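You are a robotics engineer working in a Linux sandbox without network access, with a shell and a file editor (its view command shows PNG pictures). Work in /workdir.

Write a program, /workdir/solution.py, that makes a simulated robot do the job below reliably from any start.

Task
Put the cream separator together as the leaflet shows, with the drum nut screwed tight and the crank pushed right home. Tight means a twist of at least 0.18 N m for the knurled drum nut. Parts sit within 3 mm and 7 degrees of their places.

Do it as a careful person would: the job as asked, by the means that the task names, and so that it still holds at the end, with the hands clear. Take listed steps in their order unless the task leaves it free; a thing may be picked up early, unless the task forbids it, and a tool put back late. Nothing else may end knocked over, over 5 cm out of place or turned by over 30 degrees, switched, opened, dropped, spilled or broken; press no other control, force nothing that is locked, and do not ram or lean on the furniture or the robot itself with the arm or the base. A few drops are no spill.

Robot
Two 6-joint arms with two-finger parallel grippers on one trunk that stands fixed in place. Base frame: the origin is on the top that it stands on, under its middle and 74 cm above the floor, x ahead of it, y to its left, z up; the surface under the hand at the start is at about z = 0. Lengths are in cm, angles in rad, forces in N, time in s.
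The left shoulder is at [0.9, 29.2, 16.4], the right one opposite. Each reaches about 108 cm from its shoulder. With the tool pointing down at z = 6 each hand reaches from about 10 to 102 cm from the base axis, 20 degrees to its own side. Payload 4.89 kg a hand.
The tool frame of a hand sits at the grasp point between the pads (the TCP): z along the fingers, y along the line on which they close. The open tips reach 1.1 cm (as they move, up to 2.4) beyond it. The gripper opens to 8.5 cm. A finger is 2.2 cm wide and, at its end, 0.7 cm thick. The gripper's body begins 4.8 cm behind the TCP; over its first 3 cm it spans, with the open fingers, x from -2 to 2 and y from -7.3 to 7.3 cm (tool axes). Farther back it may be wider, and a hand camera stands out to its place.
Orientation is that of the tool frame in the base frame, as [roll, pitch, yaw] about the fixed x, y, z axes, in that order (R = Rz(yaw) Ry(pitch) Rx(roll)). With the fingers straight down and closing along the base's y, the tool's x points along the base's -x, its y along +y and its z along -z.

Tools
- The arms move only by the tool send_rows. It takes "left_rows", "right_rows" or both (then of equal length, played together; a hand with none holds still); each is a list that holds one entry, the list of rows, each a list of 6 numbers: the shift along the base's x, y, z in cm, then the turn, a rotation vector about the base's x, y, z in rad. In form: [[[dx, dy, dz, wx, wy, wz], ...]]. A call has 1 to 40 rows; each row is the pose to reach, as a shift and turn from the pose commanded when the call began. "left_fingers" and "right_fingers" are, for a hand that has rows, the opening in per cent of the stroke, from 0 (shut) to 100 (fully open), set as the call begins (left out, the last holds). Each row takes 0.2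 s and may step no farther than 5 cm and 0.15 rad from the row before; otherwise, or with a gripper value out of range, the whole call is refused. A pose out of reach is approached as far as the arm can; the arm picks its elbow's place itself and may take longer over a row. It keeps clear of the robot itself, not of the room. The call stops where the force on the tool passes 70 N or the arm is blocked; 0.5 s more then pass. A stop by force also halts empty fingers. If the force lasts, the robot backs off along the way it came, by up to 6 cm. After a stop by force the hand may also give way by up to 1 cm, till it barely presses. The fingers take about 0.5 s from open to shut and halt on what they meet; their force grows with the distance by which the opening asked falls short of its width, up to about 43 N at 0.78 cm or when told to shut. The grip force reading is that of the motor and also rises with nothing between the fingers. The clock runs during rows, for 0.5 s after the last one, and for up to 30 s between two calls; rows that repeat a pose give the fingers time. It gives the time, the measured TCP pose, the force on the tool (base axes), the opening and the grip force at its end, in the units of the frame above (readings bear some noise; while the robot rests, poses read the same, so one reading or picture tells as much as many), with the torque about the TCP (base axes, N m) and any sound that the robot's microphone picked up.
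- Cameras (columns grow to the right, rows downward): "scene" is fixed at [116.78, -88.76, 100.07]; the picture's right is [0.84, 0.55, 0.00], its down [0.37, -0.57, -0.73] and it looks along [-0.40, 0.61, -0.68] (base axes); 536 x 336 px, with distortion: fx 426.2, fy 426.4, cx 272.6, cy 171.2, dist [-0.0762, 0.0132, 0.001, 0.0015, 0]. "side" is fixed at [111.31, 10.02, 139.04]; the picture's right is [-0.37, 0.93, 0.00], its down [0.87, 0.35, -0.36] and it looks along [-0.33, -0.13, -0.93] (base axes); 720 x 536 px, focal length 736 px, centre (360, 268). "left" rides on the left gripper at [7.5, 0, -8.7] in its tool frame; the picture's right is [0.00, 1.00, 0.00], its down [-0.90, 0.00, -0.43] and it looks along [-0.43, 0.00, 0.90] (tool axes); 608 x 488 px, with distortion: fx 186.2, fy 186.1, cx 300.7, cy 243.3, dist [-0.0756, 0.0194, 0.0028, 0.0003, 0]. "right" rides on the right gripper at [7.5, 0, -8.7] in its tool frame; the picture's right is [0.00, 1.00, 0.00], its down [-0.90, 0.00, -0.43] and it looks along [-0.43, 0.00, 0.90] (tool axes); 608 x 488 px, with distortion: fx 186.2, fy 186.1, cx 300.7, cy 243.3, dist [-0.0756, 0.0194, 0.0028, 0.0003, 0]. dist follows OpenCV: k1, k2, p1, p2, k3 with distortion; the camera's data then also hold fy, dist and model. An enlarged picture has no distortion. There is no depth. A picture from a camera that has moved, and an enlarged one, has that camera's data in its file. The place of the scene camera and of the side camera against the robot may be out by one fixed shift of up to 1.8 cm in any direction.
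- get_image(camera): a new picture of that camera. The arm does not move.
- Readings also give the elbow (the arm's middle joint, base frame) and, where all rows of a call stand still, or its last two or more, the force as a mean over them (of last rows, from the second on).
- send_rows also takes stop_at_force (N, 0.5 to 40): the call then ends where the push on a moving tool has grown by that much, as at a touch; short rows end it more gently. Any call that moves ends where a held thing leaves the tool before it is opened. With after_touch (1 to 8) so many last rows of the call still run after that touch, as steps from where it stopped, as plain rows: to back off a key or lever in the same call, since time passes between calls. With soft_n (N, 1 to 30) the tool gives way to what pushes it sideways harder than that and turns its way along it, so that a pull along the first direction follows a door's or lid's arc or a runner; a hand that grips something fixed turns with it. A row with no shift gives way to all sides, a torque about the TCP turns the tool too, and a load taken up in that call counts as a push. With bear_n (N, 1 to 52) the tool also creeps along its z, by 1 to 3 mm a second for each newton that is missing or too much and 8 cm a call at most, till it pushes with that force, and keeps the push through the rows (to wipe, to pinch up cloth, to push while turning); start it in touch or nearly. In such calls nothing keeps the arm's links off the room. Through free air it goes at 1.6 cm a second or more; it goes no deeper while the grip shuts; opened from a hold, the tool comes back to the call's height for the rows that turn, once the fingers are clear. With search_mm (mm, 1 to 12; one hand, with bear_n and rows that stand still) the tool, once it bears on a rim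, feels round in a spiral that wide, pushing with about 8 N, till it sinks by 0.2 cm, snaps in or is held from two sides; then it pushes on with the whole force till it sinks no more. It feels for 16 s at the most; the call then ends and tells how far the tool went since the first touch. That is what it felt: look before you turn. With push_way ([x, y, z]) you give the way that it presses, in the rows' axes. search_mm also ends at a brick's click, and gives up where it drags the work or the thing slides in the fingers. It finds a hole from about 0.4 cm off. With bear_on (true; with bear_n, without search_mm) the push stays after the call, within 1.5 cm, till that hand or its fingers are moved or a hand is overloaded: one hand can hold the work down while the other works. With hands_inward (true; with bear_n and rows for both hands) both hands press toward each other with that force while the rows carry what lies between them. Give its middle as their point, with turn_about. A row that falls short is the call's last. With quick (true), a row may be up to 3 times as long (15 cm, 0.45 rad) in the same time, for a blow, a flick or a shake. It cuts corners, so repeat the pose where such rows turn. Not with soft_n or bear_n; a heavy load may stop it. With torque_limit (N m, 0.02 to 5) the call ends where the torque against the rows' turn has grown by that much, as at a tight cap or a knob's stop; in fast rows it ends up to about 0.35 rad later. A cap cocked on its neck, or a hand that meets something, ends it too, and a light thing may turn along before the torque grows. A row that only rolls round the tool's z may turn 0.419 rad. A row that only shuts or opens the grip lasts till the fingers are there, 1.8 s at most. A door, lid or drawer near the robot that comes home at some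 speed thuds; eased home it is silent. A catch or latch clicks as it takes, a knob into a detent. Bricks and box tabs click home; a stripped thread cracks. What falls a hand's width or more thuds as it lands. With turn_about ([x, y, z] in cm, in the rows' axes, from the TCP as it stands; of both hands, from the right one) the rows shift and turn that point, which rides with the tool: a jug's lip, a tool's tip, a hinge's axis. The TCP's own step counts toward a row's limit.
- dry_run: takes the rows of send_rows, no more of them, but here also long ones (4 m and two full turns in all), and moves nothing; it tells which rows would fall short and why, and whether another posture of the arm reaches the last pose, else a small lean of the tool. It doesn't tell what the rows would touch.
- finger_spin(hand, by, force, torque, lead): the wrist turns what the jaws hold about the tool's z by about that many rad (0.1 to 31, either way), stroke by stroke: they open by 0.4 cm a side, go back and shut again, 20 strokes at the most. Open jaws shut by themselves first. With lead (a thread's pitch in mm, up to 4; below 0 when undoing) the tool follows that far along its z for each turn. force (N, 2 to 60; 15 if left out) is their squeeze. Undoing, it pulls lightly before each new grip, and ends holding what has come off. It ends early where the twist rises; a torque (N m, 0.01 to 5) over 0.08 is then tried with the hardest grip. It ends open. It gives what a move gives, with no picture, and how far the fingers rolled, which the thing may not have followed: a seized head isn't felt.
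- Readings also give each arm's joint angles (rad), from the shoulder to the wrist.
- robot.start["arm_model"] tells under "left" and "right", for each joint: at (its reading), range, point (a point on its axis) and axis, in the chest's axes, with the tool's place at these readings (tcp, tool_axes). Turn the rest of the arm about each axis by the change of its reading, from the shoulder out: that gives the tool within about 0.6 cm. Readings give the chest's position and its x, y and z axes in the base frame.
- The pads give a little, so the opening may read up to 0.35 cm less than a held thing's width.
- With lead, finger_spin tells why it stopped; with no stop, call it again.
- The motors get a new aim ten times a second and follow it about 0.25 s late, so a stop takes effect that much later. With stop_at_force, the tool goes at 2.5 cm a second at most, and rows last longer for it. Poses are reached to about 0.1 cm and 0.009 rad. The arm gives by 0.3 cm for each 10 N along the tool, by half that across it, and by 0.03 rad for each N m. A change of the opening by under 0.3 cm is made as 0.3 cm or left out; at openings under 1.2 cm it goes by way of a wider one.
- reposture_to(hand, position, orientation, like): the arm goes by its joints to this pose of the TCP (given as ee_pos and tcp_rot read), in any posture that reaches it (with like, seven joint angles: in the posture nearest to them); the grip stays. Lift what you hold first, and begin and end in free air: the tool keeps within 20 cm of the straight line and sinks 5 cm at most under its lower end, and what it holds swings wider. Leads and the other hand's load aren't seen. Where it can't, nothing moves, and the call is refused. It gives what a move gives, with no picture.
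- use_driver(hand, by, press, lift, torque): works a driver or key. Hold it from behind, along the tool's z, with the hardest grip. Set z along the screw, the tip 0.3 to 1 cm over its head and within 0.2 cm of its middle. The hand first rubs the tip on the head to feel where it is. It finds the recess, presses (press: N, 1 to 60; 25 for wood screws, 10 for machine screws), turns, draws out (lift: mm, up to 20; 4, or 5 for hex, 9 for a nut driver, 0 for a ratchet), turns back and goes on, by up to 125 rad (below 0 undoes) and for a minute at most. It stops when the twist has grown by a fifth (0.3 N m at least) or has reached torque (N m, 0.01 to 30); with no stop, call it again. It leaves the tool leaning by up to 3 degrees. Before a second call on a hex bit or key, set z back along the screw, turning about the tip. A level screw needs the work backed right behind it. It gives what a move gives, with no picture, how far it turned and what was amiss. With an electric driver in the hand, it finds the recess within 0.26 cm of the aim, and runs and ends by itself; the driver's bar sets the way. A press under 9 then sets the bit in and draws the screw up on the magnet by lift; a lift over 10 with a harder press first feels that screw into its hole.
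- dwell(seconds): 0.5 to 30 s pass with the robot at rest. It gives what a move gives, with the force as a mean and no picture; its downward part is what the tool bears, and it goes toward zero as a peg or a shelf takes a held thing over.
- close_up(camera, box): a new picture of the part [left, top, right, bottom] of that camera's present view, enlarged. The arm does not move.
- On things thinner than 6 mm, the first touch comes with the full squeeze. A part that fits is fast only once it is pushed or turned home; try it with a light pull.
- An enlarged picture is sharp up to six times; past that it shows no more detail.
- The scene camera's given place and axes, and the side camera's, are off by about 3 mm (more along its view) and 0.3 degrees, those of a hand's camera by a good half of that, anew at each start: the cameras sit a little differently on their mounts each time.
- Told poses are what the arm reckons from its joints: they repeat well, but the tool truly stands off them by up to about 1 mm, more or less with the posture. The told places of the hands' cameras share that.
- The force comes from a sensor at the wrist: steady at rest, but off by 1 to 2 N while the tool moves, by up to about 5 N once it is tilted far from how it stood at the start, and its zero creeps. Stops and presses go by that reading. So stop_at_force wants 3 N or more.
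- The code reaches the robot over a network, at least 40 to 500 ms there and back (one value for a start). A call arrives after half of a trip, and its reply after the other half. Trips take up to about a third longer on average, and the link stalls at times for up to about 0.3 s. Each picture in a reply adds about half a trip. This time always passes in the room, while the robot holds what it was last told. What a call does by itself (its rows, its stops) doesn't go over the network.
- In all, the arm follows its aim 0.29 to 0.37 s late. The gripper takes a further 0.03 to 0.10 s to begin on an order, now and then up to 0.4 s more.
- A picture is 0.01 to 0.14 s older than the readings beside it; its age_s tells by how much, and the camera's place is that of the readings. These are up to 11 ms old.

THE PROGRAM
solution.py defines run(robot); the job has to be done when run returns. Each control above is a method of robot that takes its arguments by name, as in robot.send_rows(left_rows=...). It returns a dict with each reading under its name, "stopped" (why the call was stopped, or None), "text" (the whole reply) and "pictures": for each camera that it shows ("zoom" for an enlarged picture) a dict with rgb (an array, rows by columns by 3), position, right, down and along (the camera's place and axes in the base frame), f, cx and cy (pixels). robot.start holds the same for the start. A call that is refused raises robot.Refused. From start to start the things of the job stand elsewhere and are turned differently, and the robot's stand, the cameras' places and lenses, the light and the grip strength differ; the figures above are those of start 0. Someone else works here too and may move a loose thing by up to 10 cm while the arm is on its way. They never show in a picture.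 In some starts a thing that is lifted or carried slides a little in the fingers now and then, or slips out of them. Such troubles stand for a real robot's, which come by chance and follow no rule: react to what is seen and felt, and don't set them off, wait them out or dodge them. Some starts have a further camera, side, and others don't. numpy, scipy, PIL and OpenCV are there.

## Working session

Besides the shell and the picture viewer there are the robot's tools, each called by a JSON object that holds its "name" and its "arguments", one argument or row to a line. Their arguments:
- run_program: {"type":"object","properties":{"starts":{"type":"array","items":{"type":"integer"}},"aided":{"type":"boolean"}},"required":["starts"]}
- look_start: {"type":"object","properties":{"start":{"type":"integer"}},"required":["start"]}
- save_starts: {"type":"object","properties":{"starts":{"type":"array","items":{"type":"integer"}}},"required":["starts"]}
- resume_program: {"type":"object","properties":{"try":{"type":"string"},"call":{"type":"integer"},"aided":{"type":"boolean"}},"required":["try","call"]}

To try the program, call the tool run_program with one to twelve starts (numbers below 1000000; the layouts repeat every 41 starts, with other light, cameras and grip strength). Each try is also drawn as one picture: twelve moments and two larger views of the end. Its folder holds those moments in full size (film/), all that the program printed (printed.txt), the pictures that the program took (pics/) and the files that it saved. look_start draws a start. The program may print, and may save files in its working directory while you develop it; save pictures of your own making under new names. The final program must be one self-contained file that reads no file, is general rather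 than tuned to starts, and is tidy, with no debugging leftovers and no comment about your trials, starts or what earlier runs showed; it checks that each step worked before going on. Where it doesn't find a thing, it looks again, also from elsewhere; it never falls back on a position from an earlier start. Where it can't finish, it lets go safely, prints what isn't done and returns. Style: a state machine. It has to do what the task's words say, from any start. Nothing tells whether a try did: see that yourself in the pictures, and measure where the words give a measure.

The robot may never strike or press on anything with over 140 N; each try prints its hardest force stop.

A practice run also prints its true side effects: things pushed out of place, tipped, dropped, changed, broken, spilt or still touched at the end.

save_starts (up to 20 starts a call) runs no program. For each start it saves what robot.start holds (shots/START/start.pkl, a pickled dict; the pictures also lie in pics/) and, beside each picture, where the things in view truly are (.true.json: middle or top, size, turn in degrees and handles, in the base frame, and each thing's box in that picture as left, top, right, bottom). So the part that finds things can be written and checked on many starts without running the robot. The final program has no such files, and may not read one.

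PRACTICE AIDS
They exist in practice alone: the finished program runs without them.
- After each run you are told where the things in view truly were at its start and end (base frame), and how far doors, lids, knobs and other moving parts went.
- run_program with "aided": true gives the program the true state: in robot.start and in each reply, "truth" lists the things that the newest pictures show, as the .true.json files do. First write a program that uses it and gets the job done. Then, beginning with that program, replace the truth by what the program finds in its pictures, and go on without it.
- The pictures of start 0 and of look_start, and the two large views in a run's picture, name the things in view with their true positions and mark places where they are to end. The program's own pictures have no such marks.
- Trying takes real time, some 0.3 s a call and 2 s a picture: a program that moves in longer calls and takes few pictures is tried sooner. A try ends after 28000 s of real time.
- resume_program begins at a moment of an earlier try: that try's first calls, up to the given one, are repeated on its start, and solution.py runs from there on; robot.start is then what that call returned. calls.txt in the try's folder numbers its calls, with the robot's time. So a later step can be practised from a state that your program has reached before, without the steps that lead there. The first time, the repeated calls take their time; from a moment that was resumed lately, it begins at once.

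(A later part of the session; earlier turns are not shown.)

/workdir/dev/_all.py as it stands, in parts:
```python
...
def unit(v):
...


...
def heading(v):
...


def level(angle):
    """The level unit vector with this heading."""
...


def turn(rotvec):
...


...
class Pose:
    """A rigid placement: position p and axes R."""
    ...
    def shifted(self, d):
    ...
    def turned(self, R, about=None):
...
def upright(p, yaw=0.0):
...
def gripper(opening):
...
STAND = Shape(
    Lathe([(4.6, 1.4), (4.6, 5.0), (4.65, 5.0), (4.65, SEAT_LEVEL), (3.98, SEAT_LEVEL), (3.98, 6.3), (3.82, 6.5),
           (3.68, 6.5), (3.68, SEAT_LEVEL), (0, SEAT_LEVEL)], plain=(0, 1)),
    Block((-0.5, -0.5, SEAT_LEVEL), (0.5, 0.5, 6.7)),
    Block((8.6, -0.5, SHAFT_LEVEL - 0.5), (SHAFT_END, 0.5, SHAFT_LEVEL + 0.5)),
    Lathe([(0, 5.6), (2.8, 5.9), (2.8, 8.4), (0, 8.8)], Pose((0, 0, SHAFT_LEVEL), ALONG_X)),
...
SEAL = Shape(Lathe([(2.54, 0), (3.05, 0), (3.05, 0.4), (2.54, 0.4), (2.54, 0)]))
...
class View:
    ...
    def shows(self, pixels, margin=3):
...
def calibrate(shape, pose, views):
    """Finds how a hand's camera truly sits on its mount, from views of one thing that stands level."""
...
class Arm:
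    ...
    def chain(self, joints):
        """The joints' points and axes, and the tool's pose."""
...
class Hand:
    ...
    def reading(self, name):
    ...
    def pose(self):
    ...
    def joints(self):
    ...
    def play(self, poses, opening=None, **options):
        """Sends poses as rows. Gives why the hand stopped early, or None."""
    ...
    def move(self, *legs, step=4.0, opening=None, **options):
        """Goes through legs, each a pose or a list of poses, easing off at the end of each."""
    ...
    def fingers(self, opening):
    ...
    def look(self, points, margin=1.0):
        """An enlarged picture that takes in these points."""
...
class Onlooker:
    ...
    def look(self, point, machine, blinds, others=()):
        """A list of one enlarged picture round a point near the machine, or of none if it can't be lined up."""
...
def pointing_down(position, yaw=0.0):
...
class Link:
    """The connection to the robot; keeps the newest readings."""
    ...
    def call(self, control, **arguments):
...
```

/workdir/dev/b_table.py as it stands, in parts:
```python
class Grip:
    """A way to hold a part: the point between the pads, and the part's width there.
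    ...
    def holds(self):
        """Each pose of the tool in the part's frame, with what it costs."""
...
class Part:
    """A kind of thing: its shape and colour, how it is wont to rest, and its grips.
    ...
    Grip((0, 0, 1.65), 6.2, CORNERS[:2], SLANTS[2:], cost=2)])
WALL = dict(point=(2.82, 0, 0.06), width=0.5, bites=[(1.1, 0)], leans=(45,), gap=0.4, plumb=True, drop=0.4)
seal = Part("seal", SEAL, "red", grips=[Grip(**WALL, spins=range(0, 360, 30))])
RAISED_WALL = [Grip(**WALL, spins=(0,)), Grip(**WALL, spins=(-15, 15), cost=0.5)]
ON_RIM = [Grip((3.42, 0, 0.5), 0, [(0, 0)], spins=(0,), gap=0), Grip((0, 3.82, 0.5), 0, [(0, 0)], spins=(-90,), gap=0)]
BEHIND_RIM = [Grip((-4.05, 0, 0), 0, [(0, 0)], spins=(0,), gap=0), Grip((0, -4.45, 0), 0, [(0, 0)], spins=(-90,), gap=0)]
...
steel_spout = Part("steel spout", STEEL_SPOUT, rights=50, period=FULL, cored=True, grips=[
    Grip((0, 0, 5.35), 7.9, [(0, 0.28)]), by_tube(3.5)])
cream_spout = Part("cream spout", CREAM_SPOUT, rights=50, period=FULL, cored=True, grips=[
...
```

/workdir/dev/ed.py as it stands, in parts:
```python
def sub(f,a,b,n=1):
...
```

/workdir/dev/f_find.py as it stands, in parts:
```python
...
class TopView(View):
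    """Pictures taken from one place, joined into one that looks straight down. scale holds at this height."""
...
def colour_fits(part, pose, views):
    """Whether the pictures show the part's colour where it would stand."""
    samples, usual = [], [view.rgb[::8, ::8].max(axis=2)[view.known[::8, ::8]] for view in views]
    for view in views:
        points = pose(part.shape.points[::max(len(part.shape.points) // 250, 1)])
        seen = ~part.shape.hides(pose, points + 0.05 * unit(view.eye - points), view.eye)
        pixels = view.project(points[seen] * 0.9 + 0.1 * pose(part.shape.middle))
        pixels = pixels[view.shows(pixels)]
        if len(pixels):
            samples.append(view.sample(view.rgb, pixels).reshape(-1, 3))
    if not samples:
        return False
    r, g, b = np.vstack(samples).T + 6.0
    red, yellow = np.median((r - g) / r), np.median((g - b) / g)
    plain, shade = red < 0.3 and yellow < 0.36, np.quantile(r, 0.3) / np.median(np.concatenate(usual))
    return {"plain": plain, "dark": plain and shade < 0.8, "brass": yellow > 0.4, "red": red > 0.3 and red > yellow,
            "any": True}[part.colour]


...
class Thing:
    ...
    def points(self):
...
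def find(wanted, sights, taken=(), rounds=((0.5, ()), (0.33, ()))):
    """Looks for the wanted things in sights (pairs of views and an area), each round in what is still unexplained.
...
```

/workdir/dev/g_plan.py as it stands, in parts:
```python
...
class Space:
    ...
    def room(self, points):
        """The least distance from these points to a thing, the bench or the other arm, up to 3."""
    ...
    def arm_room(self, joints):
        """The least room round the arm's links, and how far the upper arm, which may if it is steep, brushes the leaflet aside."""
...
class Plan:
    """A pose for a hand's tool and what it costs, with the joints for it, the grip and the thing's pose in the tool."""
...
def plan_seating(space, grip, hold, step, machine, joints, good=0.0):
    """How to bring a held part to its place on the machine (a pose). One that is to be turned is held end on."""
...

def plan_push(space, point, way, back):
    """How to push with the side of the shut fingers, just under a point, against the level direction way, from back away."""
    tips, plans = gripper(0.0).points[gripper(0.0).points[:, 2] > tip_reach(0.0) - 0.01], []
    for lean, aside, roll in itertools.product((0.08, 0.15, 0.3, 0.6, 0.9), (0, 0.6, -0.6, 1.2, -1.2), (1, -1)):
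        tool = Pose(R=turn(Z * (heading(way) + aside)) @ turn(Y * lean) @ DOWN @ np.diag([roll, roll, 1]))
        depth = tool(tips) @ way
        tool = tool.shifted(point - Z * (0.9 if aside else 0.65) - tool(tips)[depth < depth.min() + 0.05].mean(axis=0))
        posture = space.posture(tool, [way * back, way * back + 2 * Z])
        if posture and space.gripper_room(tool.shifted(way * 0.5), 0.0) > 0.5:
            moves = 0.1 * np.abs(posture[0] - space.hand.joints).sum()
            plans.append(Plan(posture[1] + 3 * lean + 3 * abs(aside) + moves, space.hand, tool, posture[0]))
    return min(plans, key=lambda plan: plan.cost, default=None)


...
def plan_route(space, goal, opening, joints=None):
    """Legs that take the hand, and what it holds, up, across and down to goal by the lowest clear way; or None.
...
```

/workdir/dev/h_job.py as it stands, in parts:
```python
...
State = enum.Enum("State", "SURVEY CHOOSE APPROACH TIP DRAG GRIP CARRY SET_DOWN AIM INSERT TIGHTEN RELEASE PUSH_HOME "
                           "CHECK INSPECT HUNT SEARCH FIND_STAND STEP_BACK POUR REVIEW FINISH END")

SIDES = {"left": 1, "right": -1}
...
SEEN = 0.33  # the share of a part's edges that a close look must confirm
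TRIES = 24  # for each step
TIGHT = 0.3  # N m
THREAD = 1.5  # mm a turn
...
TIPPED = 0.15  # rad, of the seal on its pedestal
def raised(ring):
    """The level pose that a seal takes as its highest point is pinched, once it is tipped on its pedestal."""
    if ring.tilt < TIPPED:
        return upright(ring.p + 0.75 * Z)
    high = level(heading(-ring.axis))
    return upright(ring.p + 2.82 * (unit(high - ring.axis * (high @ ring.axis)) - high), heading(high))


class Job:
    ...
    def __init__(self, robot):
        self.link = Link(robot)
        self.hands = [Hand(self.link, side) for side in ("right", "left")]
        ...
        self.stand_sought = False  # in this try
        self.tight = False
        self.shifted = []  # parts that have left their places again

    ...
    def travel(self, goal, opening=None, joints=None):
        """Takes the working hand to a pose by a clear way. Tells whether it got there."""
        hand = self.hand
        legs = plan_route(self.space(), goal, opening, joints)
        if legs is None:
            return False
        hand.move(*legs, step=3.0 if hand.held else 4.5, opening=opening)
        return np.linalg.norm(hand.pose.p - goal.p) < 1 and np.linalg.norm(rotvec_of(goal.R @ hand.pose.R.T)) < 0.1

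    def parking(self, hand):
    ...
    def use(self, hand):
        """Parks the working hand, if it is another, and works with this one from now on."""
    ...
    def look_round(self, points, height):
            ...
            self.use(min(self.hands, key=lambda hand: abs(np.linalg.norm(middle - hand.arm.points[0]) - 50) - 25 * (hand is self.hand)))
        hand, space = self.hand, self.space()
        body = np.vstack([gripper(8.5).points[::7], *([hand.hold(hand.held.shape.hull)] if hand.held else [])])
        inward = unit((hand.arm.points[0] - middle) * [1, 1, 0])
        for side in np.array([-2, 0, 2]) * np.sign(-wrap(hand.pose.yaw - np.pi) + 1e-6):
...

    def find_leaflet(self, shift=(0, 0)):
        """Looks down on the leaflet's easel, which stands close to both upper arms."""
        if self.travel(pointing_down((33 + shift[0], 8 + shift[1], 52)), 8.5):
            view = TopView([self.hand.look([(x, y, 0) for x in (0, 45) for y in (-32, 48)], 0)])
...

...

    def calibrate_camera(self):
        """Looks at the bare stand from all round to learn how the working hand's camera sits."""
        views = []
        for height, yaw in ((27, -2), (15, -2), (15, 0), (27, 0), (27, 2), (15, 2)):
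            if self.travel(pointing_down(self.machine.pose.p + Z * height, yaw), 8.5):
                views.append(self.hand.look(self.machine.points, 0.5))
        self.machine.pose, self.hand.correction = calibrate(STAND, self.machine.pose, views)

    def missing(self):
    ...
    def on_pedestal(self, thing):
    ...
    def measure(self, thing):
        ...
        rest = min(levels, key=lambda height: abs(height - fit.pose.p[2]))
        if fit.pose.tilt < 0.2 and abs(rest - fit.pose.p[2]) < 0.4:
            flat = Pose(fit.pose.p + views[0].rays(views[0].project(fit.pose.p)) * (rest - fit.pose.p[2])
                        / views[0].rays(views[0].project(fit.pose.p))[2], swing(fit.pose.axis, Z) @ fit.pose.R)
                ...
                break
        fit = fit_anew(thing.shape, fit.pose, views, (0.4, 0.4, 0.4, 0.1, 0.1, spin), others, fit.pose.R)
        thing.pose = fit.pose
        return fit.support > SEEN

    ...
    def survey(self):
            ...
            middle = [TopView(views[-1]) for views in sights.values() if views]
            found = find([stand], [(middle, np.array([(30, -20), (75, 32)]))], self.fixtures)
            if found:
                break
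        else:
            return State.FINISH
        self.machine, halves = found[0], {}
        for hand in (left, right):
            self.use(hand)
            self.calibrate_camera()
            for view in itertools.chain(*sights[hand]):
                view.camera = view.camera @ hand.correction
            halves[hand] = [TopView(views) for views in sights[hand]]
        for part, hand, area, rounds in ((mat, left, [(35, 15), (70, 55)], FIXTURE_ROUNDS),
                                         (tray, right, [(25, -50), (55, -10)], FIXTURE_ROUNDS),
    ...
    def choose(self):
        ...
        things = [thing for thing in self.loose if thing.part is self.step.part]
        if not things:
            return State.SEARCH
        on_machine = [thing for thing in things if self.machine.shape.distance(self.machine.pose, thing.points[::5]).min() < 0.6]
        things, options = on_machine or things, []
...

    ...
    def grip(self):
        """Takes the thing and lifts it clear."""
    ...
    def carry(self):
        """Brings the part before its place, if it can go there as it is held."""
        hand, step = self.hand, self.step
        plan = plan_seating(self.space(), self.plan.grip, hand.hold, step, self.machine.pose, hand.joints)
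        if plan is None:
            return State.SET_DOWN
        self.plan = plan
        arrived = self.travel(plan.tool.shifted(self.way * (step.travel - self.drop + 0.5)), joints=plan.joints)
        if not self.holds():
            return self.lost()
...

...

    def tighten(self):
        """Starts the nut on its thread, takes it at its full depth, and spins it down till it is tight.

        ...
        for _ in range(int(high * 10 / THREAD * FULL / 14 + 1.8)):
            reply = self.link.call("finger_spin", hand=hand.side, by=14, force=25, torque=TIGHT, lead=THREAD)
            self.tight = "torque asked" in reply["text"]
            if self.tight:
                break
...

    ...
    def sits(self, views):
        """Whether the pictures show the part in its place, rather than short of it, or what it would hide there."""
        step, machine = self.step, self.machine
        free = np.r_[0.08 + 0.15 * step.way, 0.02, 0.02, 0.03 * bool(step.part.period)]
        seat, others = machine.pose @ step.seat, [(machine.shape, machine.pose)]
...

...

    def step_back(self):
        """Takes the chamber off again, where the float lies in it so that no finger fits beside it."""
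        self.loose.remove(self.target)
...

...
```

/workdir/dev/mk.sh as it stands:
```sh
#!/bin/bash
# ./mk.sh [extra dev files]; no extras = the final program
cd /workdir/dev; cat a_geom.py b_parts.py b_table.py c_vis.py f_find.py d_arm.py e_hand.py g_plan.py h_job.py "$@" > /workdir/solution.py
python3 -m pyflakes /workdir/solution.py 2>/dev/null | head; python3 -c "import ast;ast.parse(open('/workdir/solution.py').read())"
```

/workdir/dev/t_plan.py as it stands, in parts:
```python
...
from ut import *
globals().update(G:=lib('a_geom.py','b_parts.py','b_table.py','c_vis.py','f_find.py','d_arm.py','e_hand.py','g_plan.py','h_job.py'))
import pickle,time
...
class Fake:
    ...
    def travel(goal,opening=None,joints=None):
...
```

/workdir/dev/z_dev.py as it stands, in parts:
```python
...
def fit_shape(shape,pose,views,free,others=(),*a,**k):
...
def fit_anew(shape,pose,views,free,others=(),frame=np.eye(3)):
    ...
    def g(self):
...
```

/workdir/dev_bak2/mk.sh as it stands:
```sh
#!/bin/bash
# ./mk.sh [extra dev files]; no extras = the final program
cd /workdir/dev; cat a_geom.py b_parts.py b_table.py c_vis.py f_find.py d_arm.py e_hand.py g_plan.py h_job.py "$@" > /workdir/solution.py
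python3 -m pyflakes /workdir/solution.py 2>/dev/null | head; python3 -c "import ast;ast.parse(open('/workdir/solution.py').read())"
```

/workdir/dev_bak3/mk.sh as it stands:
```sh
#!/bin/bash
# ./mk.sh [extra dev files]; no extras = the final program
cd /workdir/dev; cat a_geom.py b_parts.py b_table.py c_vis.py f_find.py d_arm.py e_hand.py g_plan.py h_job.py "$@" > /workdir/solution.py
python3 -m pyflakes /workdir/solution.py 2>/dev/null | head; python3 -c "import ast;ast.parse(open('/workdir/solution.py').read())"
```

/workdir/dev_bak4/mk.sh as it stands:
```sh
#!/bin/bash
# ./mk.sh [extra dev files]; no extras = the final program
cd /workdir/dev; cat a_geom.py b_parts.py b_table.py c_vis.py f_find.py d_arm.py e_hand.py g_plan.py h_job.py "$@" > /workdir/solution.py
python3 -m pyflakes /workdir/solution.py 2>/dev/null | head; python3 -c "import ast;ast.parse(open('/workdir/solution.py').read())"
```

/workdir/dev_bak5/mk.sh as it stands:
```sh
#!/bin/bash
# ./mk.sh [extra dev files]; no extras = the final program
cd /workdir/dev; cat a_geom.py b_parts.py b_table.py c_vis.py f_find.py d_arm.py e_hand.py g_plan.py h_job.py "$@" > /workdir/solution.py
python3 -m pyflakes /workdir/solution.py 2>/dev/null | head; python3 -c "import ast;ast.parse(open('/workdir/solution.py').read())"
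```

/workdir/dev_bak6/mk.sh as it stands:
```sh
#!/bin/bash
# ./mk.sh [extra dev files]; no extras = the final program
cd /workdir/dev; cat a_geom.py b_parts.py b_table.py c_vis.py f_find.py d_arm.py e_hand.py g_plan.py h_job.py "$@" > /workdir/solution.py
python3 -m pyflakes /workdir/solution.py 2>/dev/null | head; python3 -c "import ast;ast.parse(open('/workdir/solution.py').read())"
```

View /tmp/a.png

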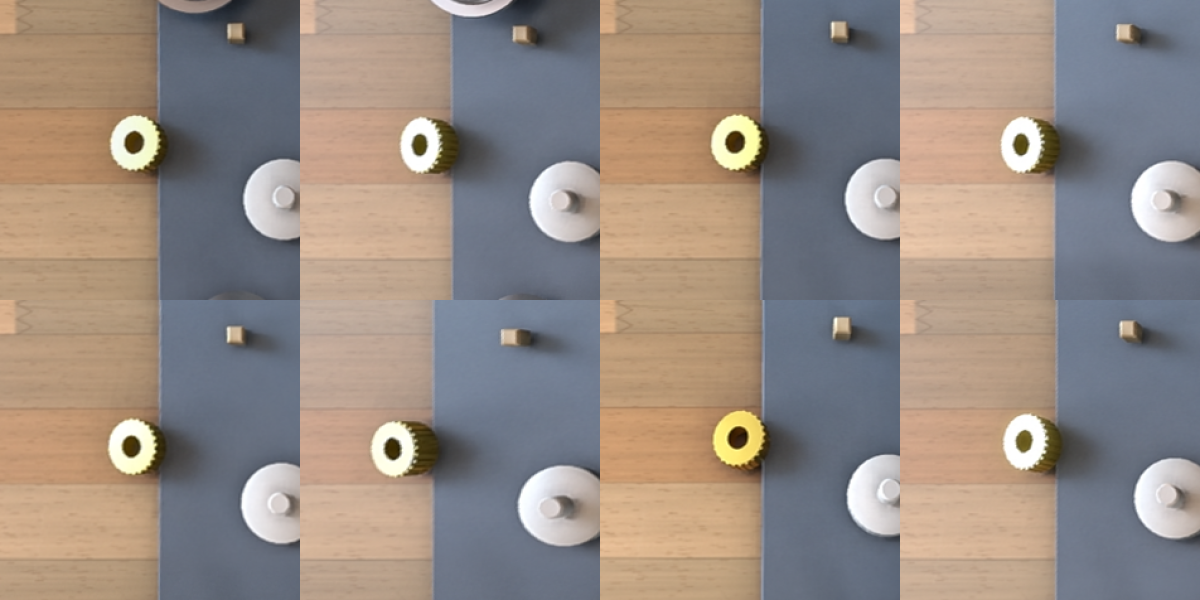

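```bash
cd /workdir/dev; cat > y_tq.py <<'E'


def run(robot):
    link=Link(robot)
    class H(Hand):
        def __init__(s,link,side): s.link,s.side,s.slipped=link,side,False
    h=H(link,'right')
    def rep(n,st=None): print(n,st,'yaw %.3f'%h.pose.yaw,'w',h.opening,'ff',h.reading('finger_force'),'T',h.reading('torque'),'j6 %.2f'%h.joints[5],[l for l in link.last['text'].split('\n') if 'heard' in l or 'torque' in l][:4],flush=True)
    rep('start'); h.fingers(0); rep('shut')
    for lim in (0.2,0.25,0.3,None):
        s=h.pose
        st=h.play([s.turned(turn(-Z*0.02*(i+1))) for i in range(15)],**({'torque_limit':lim} if lim else {})); rep('lim %s'%lim,st)
        link.call('dwell',seconds=1); rep(' dwell')
        h.fingers(3.9); rep(' open'); h.fingers(0)
    s=h.pose
    for k in range(3):
        s=h.pose; h.play([s.turned(turn(-Z*0.04*(i+1))) for i in range(5)]); rep('free')
E
./mk.sh y_tq.py
```

```text
(no output)
```

{"name": "resume_program", "arguments": {
  "try": "042_start54",
  "call": 285,
  "aided": true
}}

```text
start 54: the program ran to its end; ended at 845 s after 20 calls; force stops 0; side effects: sep nut is still touched; picture: runs/043_start54/film.png
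truly, at the start (base frame, cm): separator stand middle [44.0, 12.1, 5.2], turned 90.0 degrees; drum bottom middle [22.6, -22.3, 4.9], turned 135.0 degrees; drum seal middle [34.4, -25.2, 1.9], turned 90.0 degrees; milk distributor middle [34.4, -16.8, 3.1], turned 90.0 degrees; cone disc middle [63.9, -33.6, 1.6], turned -144.0 degrees; cone disc middle [59.6, -25.2, 2.5], turned 90.0 degrees; cone disc middle [59.6, -16.8, 2.5], turned 90.0 degrees; cone disc middle [61.6, -2.5, 1.3], turned -173.0 degrees; cone disc middle [51.2, -33.6, 2.5], turned 90.0 degrees; cone disc middle [51.2, -25.2, 2.5], turned 90.0 degrees; cone disc middle [51.2, -16.8, 2.5], turned 90.0 degrees; brass cone middle [55.9, 7.1, 1.1], turned 17.0 degrees; drum hood middle [34.4, -8.4, 4.0], turned 90.0 degrees; milk float middle [42.8, -25.2, 1.8], turned 90.0 degrees; milk stopper middle [42.8, -16.8, 4.6], turned 90.0 degrees; separator crank middle [42.9, -8.5, 1.8], turned 90.0 degrees
truly, at the end (base frame, cm): separator stand middle [44.0, 12.1, 5.2], turned 90.0 degrees; drum bottom middle [44.0, 9.8, 10.7], turned 84.0 degrees; drum seal middle [44.0, 9.7, 7.8], turned 87.0 degrees; milk distributor middle [44.0, 9.8, 10.3], turned 106.0 degrees; cone disc middle [44.0, 9.8, 11.8], turned -105.0 degrees; cone disc middle [44.0, 9.8, 10.4], turned 128.0 degrees; cone disc middle [44.0, 9.8, 9.4], turned 106.0 degrees; cone disc middle [44.0, 9.8, 10.9], turned -156.0 degrees; cone disc middle [44.0, 9.8, 11.3], turned 129.0 degrees; cone disc middle [44.0, 9.8, 9.9], turned 129.0 degrees; cone disc middle [44.0, 9.8, 8.9], turned 106.0 degrees; brass cone middle [44.0, 9.8, 12.6], turned 11.0 degrees; drum hood middle [43.9, 9.8, 11.1], turned 88.0 degrees; milk float middle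 [42.6, -25.0, 1.8], turned 90.0 degrees; milk stopper middle [42.6, -16.6, 4.6], turned 90.0 degrees; separator crank middle [42.7, -8.3, 1.8], turned 90.0 degrees
 the amount asked; the commanded pose is now the measured one yaw -3.016 w 2.88 ff 20.5 T [-0.2   0.03  0.1 ] j6 0.60 ['left_torque: [-0.11, -0.06, 0.01]', 'right_torque: [-0.2, 0.03, 0.1]', 'stopped in row 11 (right hand): the torque grew by the amount asked; the commanded pose is now the measured one']
 dwell None yaw -3.016 w 2.88 ff 20.9 T [-0.21  0.07  0.1 ] j6 0.60 ['left_torque: [-0.13, -0.04, 0.02]', 'right_torque: [-0.21, 0.07, 0.1]']
 open None yaw -3.016 w 3.89 ff 0.0 T [-0.14  0.07  0.02] j6 0.60 ['left_torque: [-0.12, -0.03, 0.01]', 'right_torque: [-0.14, 0.07, 0.02]']
lim 0.25 stopped in row 3 (right hand): the torque grew by the amount asked; the commanded pose is now the measured one yaw -3.049 w 2.88 ff 21.1 T [-0.12  0.04  0.13] j6 0.63 ['left_torque: [-0.08, -0.01, 0.01]', 'right_torque: [-0.12, 0.04, 0.13]', 'stopped in row 3 (right hand): the torque grew by the amount asked; the commanded pose is now the measured one']
 dwell None yaw -3.047 w 2.88 ff 20.4 T [-0.12  0.06  0.14] j6 0.63 ['left_torque: [-0.12, -0.01, 0.01]', 'right_torque: [-0.12, 0.06, 0.14]']
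 open None yaw -3.047 w 3.89 ff 0.0 T [-0.08  0.12  0.02] j6 0.63 ['left_torque: [-0.1, 0.01, 0.01]', 'right_torque: [-0.08, 0.12, 0.02]']
lim 0.3 None yaw 2.939 w 2.83 ff 20.7 T [-0.12  0.03  0.21] j6 0.94 ['left_torque: [-0.08, -0.04, 0.01]', 'right_torque: [-0.12, 0.03, 0.21]']
 dwell None yaw 2.937 w 2.83 ff 20.9 T [-0.11  0.03  0.16] j6 0.94 ['left_torque: [-0.09, -0.04, 0.01]', 'right_torque: [-0.11, 0.03, 0.16]']
 open None yaw 2.937 w 3.89 ff 0.0 T [-0.15  0.07  0.  ] j6 0.93 ['left_torque: [-0.07, -0.02, 0.01]', 'right_torque: [-0.15, 0.07, 0.0]']
lim None None yaw 2.637 w 2.88 ff 20.9 T [-0.13  0.09  0.1 ] j6 1.24 ['left_torque: [-0.11, -0.06, 0.01]', 'right_torque: [-0.13, 0.09, 0.1]']
 dwell None yaw 2.636 w 2.88 ff 20.6 T [-0.17  0.09  0.11] j6 1.24 ['left_torque: [-0.11, -0.01, 0.01]', 'right_torque: [-0.17, 0.09, 0.11]']
 open None yaw 2.636 w 3.91 ff 0.0 T [-0.18  0.12  0.  ] j6 1.24 ['left_torque: [-0.12, -0.02, 0.01]', 'right_torque: [-0.18, 0.12, 0.0]']
free None yaw 2.442 w 2.88 ff 20.4 T [-0.18  0.13  0.24] j6 1.44 ['left_torque: [-0.12, -0.04, 0.01]', 'right_torque: [-0.18, 0.13, 0.24]']
free None yaw 2.238 w 2.88 ff 20.8 T [-0.14  0.06  0.13] j6 1.64 ['left_torque: [-0.1, 0.0, 0.01]', 'right_torque: [-0.14, 0.06, 0.13]']
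free None yaw 2.042 w 2.88 ff 20.9 T [-0.09  0.14  0.27] j6 1.84 ['left_torque: [-0.13, -0.01, 0.0]', 'right_torque: [-0.09, 0.14, 0.27]']
```

```bash
cd /workdir/dev; cat ed.py; W=200 ./lg.sh 042_start42 "^CHOOSE stopper" 200 | awk '/^AIM stopper/{p=1} /^CHOOSE crank/{p=0} p' | grep -v "d\[0.0,0.0,0.0\]" | cut -c1-150; cat > e23.py <<'E'
from ed import *
H='h_job.py'
# survey: the stand
sub(H,'''            found = find([stand], [(middle, np.array([(30, -20), (75, 32)]))], self.fixtures)
            if found:
                break
        else:
            return State.FINISH
        self.machine, halves = found[0], {}
        for hand in (left, right):
            self.use(hand)
            self.calibrate_camera()
            for view in itertools.chain(*sights[hand]):
                view.camera = view.camera @ hand.correction
            halves[hand] = [TopView(views) for views in sights[hand]]
''','''            found = find([stand], [(middle, np.array([(30, -20), (75, 32)]))], self.fixtures, [(SEEN / 2, ())])
            self.machine = found[0] if found else None
            if found and self.calibrate_camera(right) and self.calibrate_camera(left):
                break
        else:
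            return State.FINISH
        for hand in self.hands:
            for view in itertools.chain(*sights[hand]):
                view.camera = view.camera @ hand.correction
        halves = {hand: [TopView(views) for views in sights[hand]] for hand in self.hands}
''')
sub(H,'''    def calibrate_camera(self):
        """Looks at the bare stand from all round to learn how the working hand's camera sits."""
        views = []
''','''    def calibrate_camera(self, hand):
        """Looks at the bare stand from all round to learn how a hand's camera sits. Tells whether the stand shows."""
        self.use(hand)
        views = []
''')
sub(H,'''                views.append(self.hand.look(self.machine.points, 0.5))
        self.machine.pose, self.hand.correction = calibrate(STAND, self.machine.pose, views)
''','''                views.append(hand.look(self.machine.points, 0.5))
        self.machine.pose, hand.correction = calibrate(STAND, self.machine.pose, views)
        return fit_shape(STAND, self.machine.pose, views, np.zeros(6)).support > SEEN * 0.7
''')
sub(H,'''            if found and self.calibrate_camera(right) and self.calibrate_camera(left):
                break
''','''            if found and self.calibrate_camera(left) and self.calibrate_camera(right):
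                break
            left.correction = right.correction = Pose()
''')
# nut
sub(H,'''            self.tight = "torque asked" in reply["text"]
''','''            self.tight = "torque asked" in reply["text"] or self.resists()
''')
sub(H,'''    def tighten(self):
''','''    def resists(self):
        """Turns the nut on slowly, in the hardest grip. Tells whether it resists as a tight one does."""
        hand = self.hand
        hand.move(hand.pose.turned(turn(Z * max(hand.joints[5] + 1 - hand.arm.high[5], 0))))
        hand.fingers(0.0)
        stopped = hand.play([hand.pose.turned(turn(-Z * 0.02 * (i + 1))) for i in range(40)], torque_limit=TIGHT)
        return "torque" in (stopped or "")

    def tighten(self):
''')
sub(H,'torque=TIGHT, lead=THREAD','torque=TIGHT + 0.08, lead=THREAD')
sub(H,'TIGHT = 0.3  # N m','TIGHT = 0.22  # N m')
# seal
sub(H,'''    if ring.tilt < TIPPED:
        return upright(ring.p + 0.75 * Z)
    high = level(heading(-ring.axis))
    return upright(ring.p + 2.82 * (unit(high - ring.axis * (high @ ring.axis)) - high), heading(high))
''','''    high = level(heading(-ring.axis)) * (ring.tilt > TIPPED)
    return upright(np.r_[(ring.p - 0.1 * high)[:2], 2.4], heading(high))
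''')
sub('b_table.py','''WALL = dict(point=(2.82, 0, 0.06), width=0.5, bites=[(1.1, 0)], leans=(45,), gap=0.4, plumb=True, drop=0.4)
seal = Part("seal", SEAL, "red", grips=[Grip(**WALL, spins=range(0, 360, 30))])
RAISED_WALL = [Grip(**WALL, spins=(0,)), Grip(**WALL, spins=(-15, 15), cost=0.5)]
''','''WALL = dict(width=0.5, bites=[(1.1, 0)], leans=(45,), gap=0.4, plumb=True)
seal = Part("seal", SEAL, "red", grips=[Grip((2.82, 0, 0.06), **WALL, spins=range(0, 360, 30), drop=0.4)])
RAISED_WALL = [Grip((2.82, 0, -0.1), **WALL, spins=(spin,), cost=abs(spin) / 30, drop=0.5) for spin in (0, -15, 15)]
''')
sub('b_table.py','7.9, [(0, 0.28)])','7.9, [(0, 0.4)])')
sub(H,'''        if fit.pose.tilt < 0.2 and abs(rest - fit.pose.p[2]) < 0.4:
''','''        if max(fit.pose.tilt, thing.pose.tilt * self.on_pedestal(thing)) < 0.2 and abs(rest - fit.pose.p[2]) < 0.4:
''')
sub(H,'''        fit = fit_anew(thing.shape, fit.pose, views, (0.4, 0.4, 0.4, 0.1, 0.1, spin), others, fit.pose.R)
        thing.pose = fit.pose
''','''        fit = max((fit_anew(thing.shape, pose, views, (0.4, 0.4, 0.4, 0.1, 0.1, spin), others, pose.R)
                   for pose in (fit.pose, Pose(fit.pose.p, thing.pose.R))), key=lambda fit: fit.support)
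        thing.pose = fit.pose
''')
# leaflet
sub(H,'HUNT SEARCH FIND_STAND STEP_BACK','HUNT SEARCH FIND_STAND FOLLOW_LEAFLET STEP_BACK')
sub(H,'''        self.tight = False
        self.shifted''','''        self.brushed = False  # whether an upper arm may have pushed the leaflet aside since it was last seen
        self.tight = False
        self.shifted''')
sub(H,'''        hand = self.hand
        legs = plan_route(self.space(), goal, opening, joints)
''','''        hand, space = self.hand, self.space()
        legs = plan_route(space, goal, opening, joints)
''')
sub(H,'''step=3.0 if hand.held else 4.5, opening=opening)
''','''step=3.0 if hand.held else 4.5, opening=opening)
        self.brushed |= space.arm_room(hand.joints)[1] > 0.8
''')
sub(H,'pointing_down((33 + shift[0], 8 + shift[1], 52))','pointing_down((33 + shift[0], (8 + shift[1]) * SIDES[self.hand.side], 52))')
sub(H,'''        if not things:
            return State.SEARCH
''','''        if self.brushed:
            return State.FOLLOW_LEAFLET
        if not things:
            return State.SEARCH
''')
sub(H,'''    def step_back(self):
''','''    def follow_leaflet(self):
        """Looks where the leaflet stands now."""
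        for thing, found in zip([thing for thing in self.fixtures if thing.part is leaflet], self.find_leaflet()):
            if np.linalg.norm(found.middle - thing.middle) < 8:
                thing.pose = found.pose
        self.brushed = False
        return State.CHOOSE

    def step_back(self):
''')
# low carry
sub(H,'''        """Brings the part before its place, if it can go there as it is held."""
        hand, step = self.hand, self.step
        plan = plan_seating(self.space(), self.plan.grip, hand.hold, step, self.machine.pose, hand.joints)
        if plan is None:
            return State.SET_DOWN
        self.plan = plan
        arrived = self.travel(plan.tool.shifted(self.way * (step.travel - self.drop + 0.5)), joints=plan.joints)
''','''        """Brings the part before its place, if it can go there as it is held. It stays low till it is by the machine."""
        hand, step, space = self.hand, self.step, self.space()
        plan = plan_seating(space, self.plan.grip, hand.hold, step, self.machine.pose, hand.joints)
        if plan is None:
            return State.SET_DOWN
        self.plan = plan
        goal = plan.tool.shifted(self.way * (step.travel - self.drop + 0.5))
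        foot = plan_foot(space, goal, plan.joints)
        if foot:
            self.travel(foot.tool, joints=foot.joints)
        arrived = self.holds() and self.travel(goal, joints=plan.joints)
''')
sub('g_plan.py','''def plan_push(''','''def plan_foot(space, goal, joints):
    """A low pose on the way to a high goal, from which the hand can rise straight up with what it holds; or None."""
    hand, plans = space.hand, []
    load = hand.hold(hand.held.shape.points[::3])
    body, apart = np.vstack([gripper(hand.opening).points[::7], load]), (hand.load.p - (goal @ hand.hold).p) * [1, 1, 0]
    depths = np.arange(0, goal(load)[:, 2].min() - max(hand.pose(load)[:, 2].min(), 5.5), 1.5)
    for out, aside in itertools.product(np.arange(7, min(np.linalg.norm(apart) - 2, 20), 2.5), (0, 0.5, -0.5, 1, -1)):
        column = [goal.shifted(turn(Z * aside) @ unit(apart) * out - Z * depth) for depth in depths]
        column = list(itertools.takewhile(lambda tool: space.room(tool(body)) > 2.2, column))
        posture = len(column) > 3 and space.posture(column[-1], [Z * 0.75 * len(column)])
        if posture and abs(posture[0][5] - joints[5]) < 1.5:
            plans.append(Plan(posture[1] + 0.2 * out + abs(aside) - len(column), hand, column[-1], posture[0]))
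    return min(plans, key=lambda plan: plan.cost, default=None)


def plan_push(''')
# glare
sub('f_find.py','''    plain, shade = red''','''    brassy = max(yellow, np.median(((g - b) / g)[g <= max(g.min(), 245)]))  # less the glare
    plain, shade = red''')
sub('f_find.py','"brass": yellow > 0.4','"brass": brassy > 0.4')
sub(H,'0.02, 0.02, 0.03 * bool(step.part.period)]','0.03, 0.03, 0.05 * bool(step.part.period)]')
E
python3 e23.py; ./mk.sh z_dev.py; python3 t_n53.py; sed -n 20,63p t_plan.py
```

```text
def sub(f,a,b,n=1):
    s=open('/workdir/dev/'+f).read(); assert s.count(a)>=1,(f,a); assert n==0 or s.count(a)==n,(f,a,s.count(a)); open('/workdir/dev/'+f,'w').write(s.replace(a,b))
def between(f,a,b,new):
    s=open('/workdir/dev/'+f).read(); i=s.index(a); j=s.index(b,i+1); open('/workdir/dev/'+f,'w').write(s[:i]+new+s[j:])
AIM stopper right t=1806 c553
 fit machine s0.39 n687 d[0.16,-0.06,0.02] -> [49.58,14.48,0.12] y12 t0.0  #239
 onlook 1 [0.93,0.16,0.38] s0.40 n459 cpu0.3
 fit stopper s0.38 n165 d[0.02,-0.09,-0.05] -> [49.49,14.43,22.74] y-169 t1.2 err [0.07,-0.19,-0.01] t1 #240
 fit stopper s0.40 n166 d[0.02,-0.07,0.55] -> [49.49,14.45,22.74] y-169 t1.3 err [0.07,-0.18,-0.01] t1 #241
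 fit stopper s0.31 n167 d[-0.11,0.53,0.17] -> [49.52,14.25,22.9] y-169 t8.2 err [-0.01,0.18,0.11] t1 #242
 fit stopper s0.44 n167 d[0.14,-0.66,-0.23] -> [49.45,14.63,22.77] y-169 t4.0 err [0.07,-0.2,0.02] t1 #243
 fit stopper s0.26 n160 d[0.06,-0.04,-0.06] -> [49.52,14.48,21.52] y-168 t2.0 err [0.01,-0.25,-1.23] t1 #244
 fit stopper s0.21 n134 d[0.04,-0.04,-0.25] -> [49.89,12.66,22.03] y-169 t21.8 err [0.16,-0.57,-0.98] t1 #245
 fit stopper s0.20 n172 d[-0.02,0.02,0.17] -> [49.09,16.25,22.99] y-169 t23.7 err [-0.0,0.19,-0.08] t1 #246
INSERT stopper right t=1806 c556
 c557  {saf: 4.0} -> [49.89,12.74,25.29] w1.00 F[2.2,-2.5,2.0] load [49.61,14.51,19.76] y-168 t0.3 hardest press of base,trunk or arm so far: 53 N
 c558  {bear_n: 5.0} -> [49.89,12.73,25.28] w1.00 F[1.9,-2.9,4.3] load [49.62,14.52,19.75] y-168 t0.3 hardest press of base,trunk or arm so far: 53 N
 c559  {f: 21.18} -> [49.89,12.72,25.28] w1.84 F[2.2,-2.9,1.0] load [49.62,14.51,19.75] y-168 t0.3 hardest press of base,trunk or arm so far: 53 N
 c560  {} -> [50.55,9.53,28.86] w1.84 F[2.3,-2.5,0.7]  hardest press of base,trunk or arm so far: 53 N
CHECK stopper right t=1820 c560
 fit machine s0.44 n62 d[0.01,0.1,0.01] -> [49.58,14.58,0.13] y12 t0.0  #247
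 onlook 1 [0.99,0.13,0.51] s0.40 n514 cpu0.4
 fit stopper s0.52 n150 d[0.03,0.02,0.0] -> [49.61,14.6,19.74] y13 t2.2 err [0.07,0.02,-0.02] t3 #248
 fit stopper s0.52 n150 d[0.03,-0.01,-0.49] -> [49.62,14.57,19.74] y14 t2.2 err [0.08,-0.01,-0.01] t3 #249
 fit stopper s0.26 n171 d[-0.04,0.11,0.03] -> [49.54,14.69,20.76] y12 t2.6 err [-0.01,0.17,1.0] t3 #250
1 drum nut [ 40.38 -38.84   0.66] 18 0.69 True 0.12249777319394309 [0.02306452 0.32911499]
8 drum nut [ 40.36 -38.81   0.63] 16 0.68 True 0.242028567306305 [0.01849425 0.36555982]
12 drum nut [ 40.34 -38.82   0.55] 17 0.71 True 0.12092543471853817 [0.06903183 0.47612086]
14 drum nut [ 40.32 -38.83   0.57] 16 0.68 True 0.4540104356267443 [0.03394454 0.497835  ]
    if not f: J.fixtures+=[Thing(pedestal,t.pose) for t in J.fixtures if t.part is tray]
    u=np.vstack([t.points[:,:2] for t in th if t.part is not tub]); J.bench=np.array([u.min(0)-[0,4],u.max(0)+[0,4]])
    for h in J.hands: put(h,J.parking(h))
    if not f:
        P={t.part:t for t in J.fixtures}; P[mat].pose.p[0]=P[tray].pose.p[0]+12.5; J.fixtures.append(Thing(tub,P[mat].pose.shifted([-24,23,0])))
        if n in (7,13): P[leaflet].pose.p[1]={7:6.9,13:8.4}[n]
    sp=J.space()
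    for t in J.loose:
        lv=min((0,.8,1.7),key=lambda z:abs(z-t.pose.p[2]))
        if t.pose.tilt<.07: t.pose=Pose([*t.pose.p[:2],lv],swing(t.pose.axis,Z)@t.pose.R)
        else: t.pose=t.pose.shifted(-Z*sp.headroom(t.points))
    def travel(goal,opening=None,joints=None):
        legs=plan_route(J.space(),goal,opening,joints)
        if legs is None: J.log.append('NOROUTE'); 
        put(J.hand,goal,joints); return True
    J.travel=travel; J.log=[]
    return J
def job(n):
    J=make(n); out=[]; T0=time.time()
    for s in STEPS[:int(os.environ.get('K',0))]:
        J.machine.shape=J.machine.shape.joined(s.part.shape,s.seat); J.loose.remove([t for t in J.loose if t.part is s.part][0]); J.done+=1
    while J.done<len(STEPS):
        t0=time.time(); J.log=[]; st=J.choose(); name=J.step.part.name[:7]
        if st is State.APPROACH:
            h,p,t=J.hand,J.plan,J.target; J.stand_off(p,t,3.5); J.loose.remove(t)
            h.held,h.hold=t,p.hold; put(h,p.tool.shifted(Z*2.5),p.joints); h.link.last[h.side+'_gripper_width']=p.grip.width
            st=J.carry(); q=J.plan
            s='%s:%s%.1f/%.0f'%(name,h.side[0],p.cost,np.degrees(lean_of(p.tool)))+('>%.0f'%np.degrees(lean_of(q.tool)) if st is State.AIM else '>DOWN')
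            if st is State.SET_DOWN:
                sp=J.space(); t.pose=h.load; q=J.best_set_down()
                if q:
                    J.travel(q.tool.shifted(Z*2),joints=q.joints); t.pose=q.tool@h.hold; s+='%.0f/t%.0f@%d,%d'%(np.degrees(lean_of(q.tool)),np.degrees(t.pose.tilt),*t.middle[:2])
                    if t.part.period==0: t.pose=Pose([*t.pose.p[:2],J.space().floor(t.pose.p[None])[0]],swing(t.pose.axis,Z)@t.pose.R)
                    else: t.pose=t.pose.shifted(-Z*.15)
                    J.loose.append(t); J.tries+=1
                    if J.tries<4: h.held=None; out.append(s+''.join(J.log)); continue
            h.held=None
        else: s=name+':NONE'
        if time.time()-t0>3: s+='(%.0fs)'%(time.time()-t0)
        if J.log or 'NONE' in s or 'DOWN' in s or '(' in s or (name!='seal' and (p.cost>1.5 or lean_of(p.tool)>.5)) or J.tries: out.append(s+''.join(J.log))
        J.machine.shape=J.machine.shape.joined(J.step.part.shape,J.step.seat); J.done+=1; J.tries=0
    print(n,'%.0fs'%(time.time()-T0),' '.join(out),flush=True)
if __name__=='__main__':
    ns=[int(a) for a in sys.argv[1:]] or [0,3,7,12,13,20,21,25,28,31,34,38]
```

```bash
cd /workdir/dev; ls; cat mk.sh; wc -l *.py | tail -40
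```

```text
_all.py
a_geom.py
b_parts.py
b_table.py
c_vis.py
d_arm.py
e1.py
e10.py
e11.py
e12.py
e13.py
e14.py
e15.py
e16.py
e17.py
e18.py
e19.py
e2.py
e20.py
e21.py
e22.py
e23.py
e3.py
e4.py
e5.py
e6.py
e7.py
e8.py
e9.py
e_fix1.py
e_fix2.py
e_fix3.py
e_fix4.py
e_fix5.py
e_hand.py
ed.py
f_find.py
fl.sh
g_leaf.py
g_more.py
g_parts.py
g_plan.py
g_stand.py
geofit.py
h_job.py
lg.sh
lib0.py
mk.sh
ortho.py
t1.py
t_arm.py
t_armov.py
t_brush.py
t_crank.py
t_crank2.py
t_det.py
t_det2.py
t_drum.py
t_fix.py
t_leaf.py
t_lean.py
t_loc0.py
t_mem.py
t_mos.py
t_mos2.py
t_n53.py
t_plan.py
t_pour.py
t_push.py
t_rep.py
t_route.py
t_s2.py
t_seat.py
t_slide.py
t_st58.py
t_stat.py
t_tab.py
t_v.py
t_w10.py
t_w42.py
t_w9.py
t_why.py
t_x.py
ut.py
x_lib.py
y_k.py
y_pour.py
y_seat.py
y_skip.py
y_touch.py
y_tq.py
z_dev.py
#!/bin/bash
# ./mk.sh [extra dev files]; no extras = the final program
cd /workdir/dev; cat a_geom.py b_parts.py b_table.py c_vis.py f_find.py d_arm.py e_hand.py g_plan.py h_job.py "$@" > /workdir/solution.py
python3 -m pyflakes /workdir/solution.py 2>/dev/null | head; python3 -c "import ast;ast.parse(open('/workdir/solution.py').read())"
    15 t_crank.py
    19 t_crank2.py
    31 t_det.py
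    25 t_det2.py
     6 t_drum.py
    13 t_fix.py
    10 t_leaf.py
    14 t_lean.py
     9 t_loc0.py
    13 t_mem.py
    11 t_mos.py
    15 t_mos2.py
    18 t_n53.py
    64 t_plan.py
    24 t_pour.py
     8 t_push.py
    11 t_rep.py
    26 t_route.py
    12 t_s2.py
    19 t_seat.py
    12 t_slide.py
    17 t_st58.py
    14 t_stat.py
    17 t_tab.py
    24 t_v.py
    26 t_w10.py
     9 t_w42.py
    14 t_w9.py
    31 t_why.py
     8 t_x.py
    42 ut.py
    74 x_lib.py
     1 y_k.py
     7 y_pour.py
    18 y_seat.py
     5 y_skip.py
    25 y_touch.py
    17 y_tq.py
    95 z_dev.py
  7010 total
```

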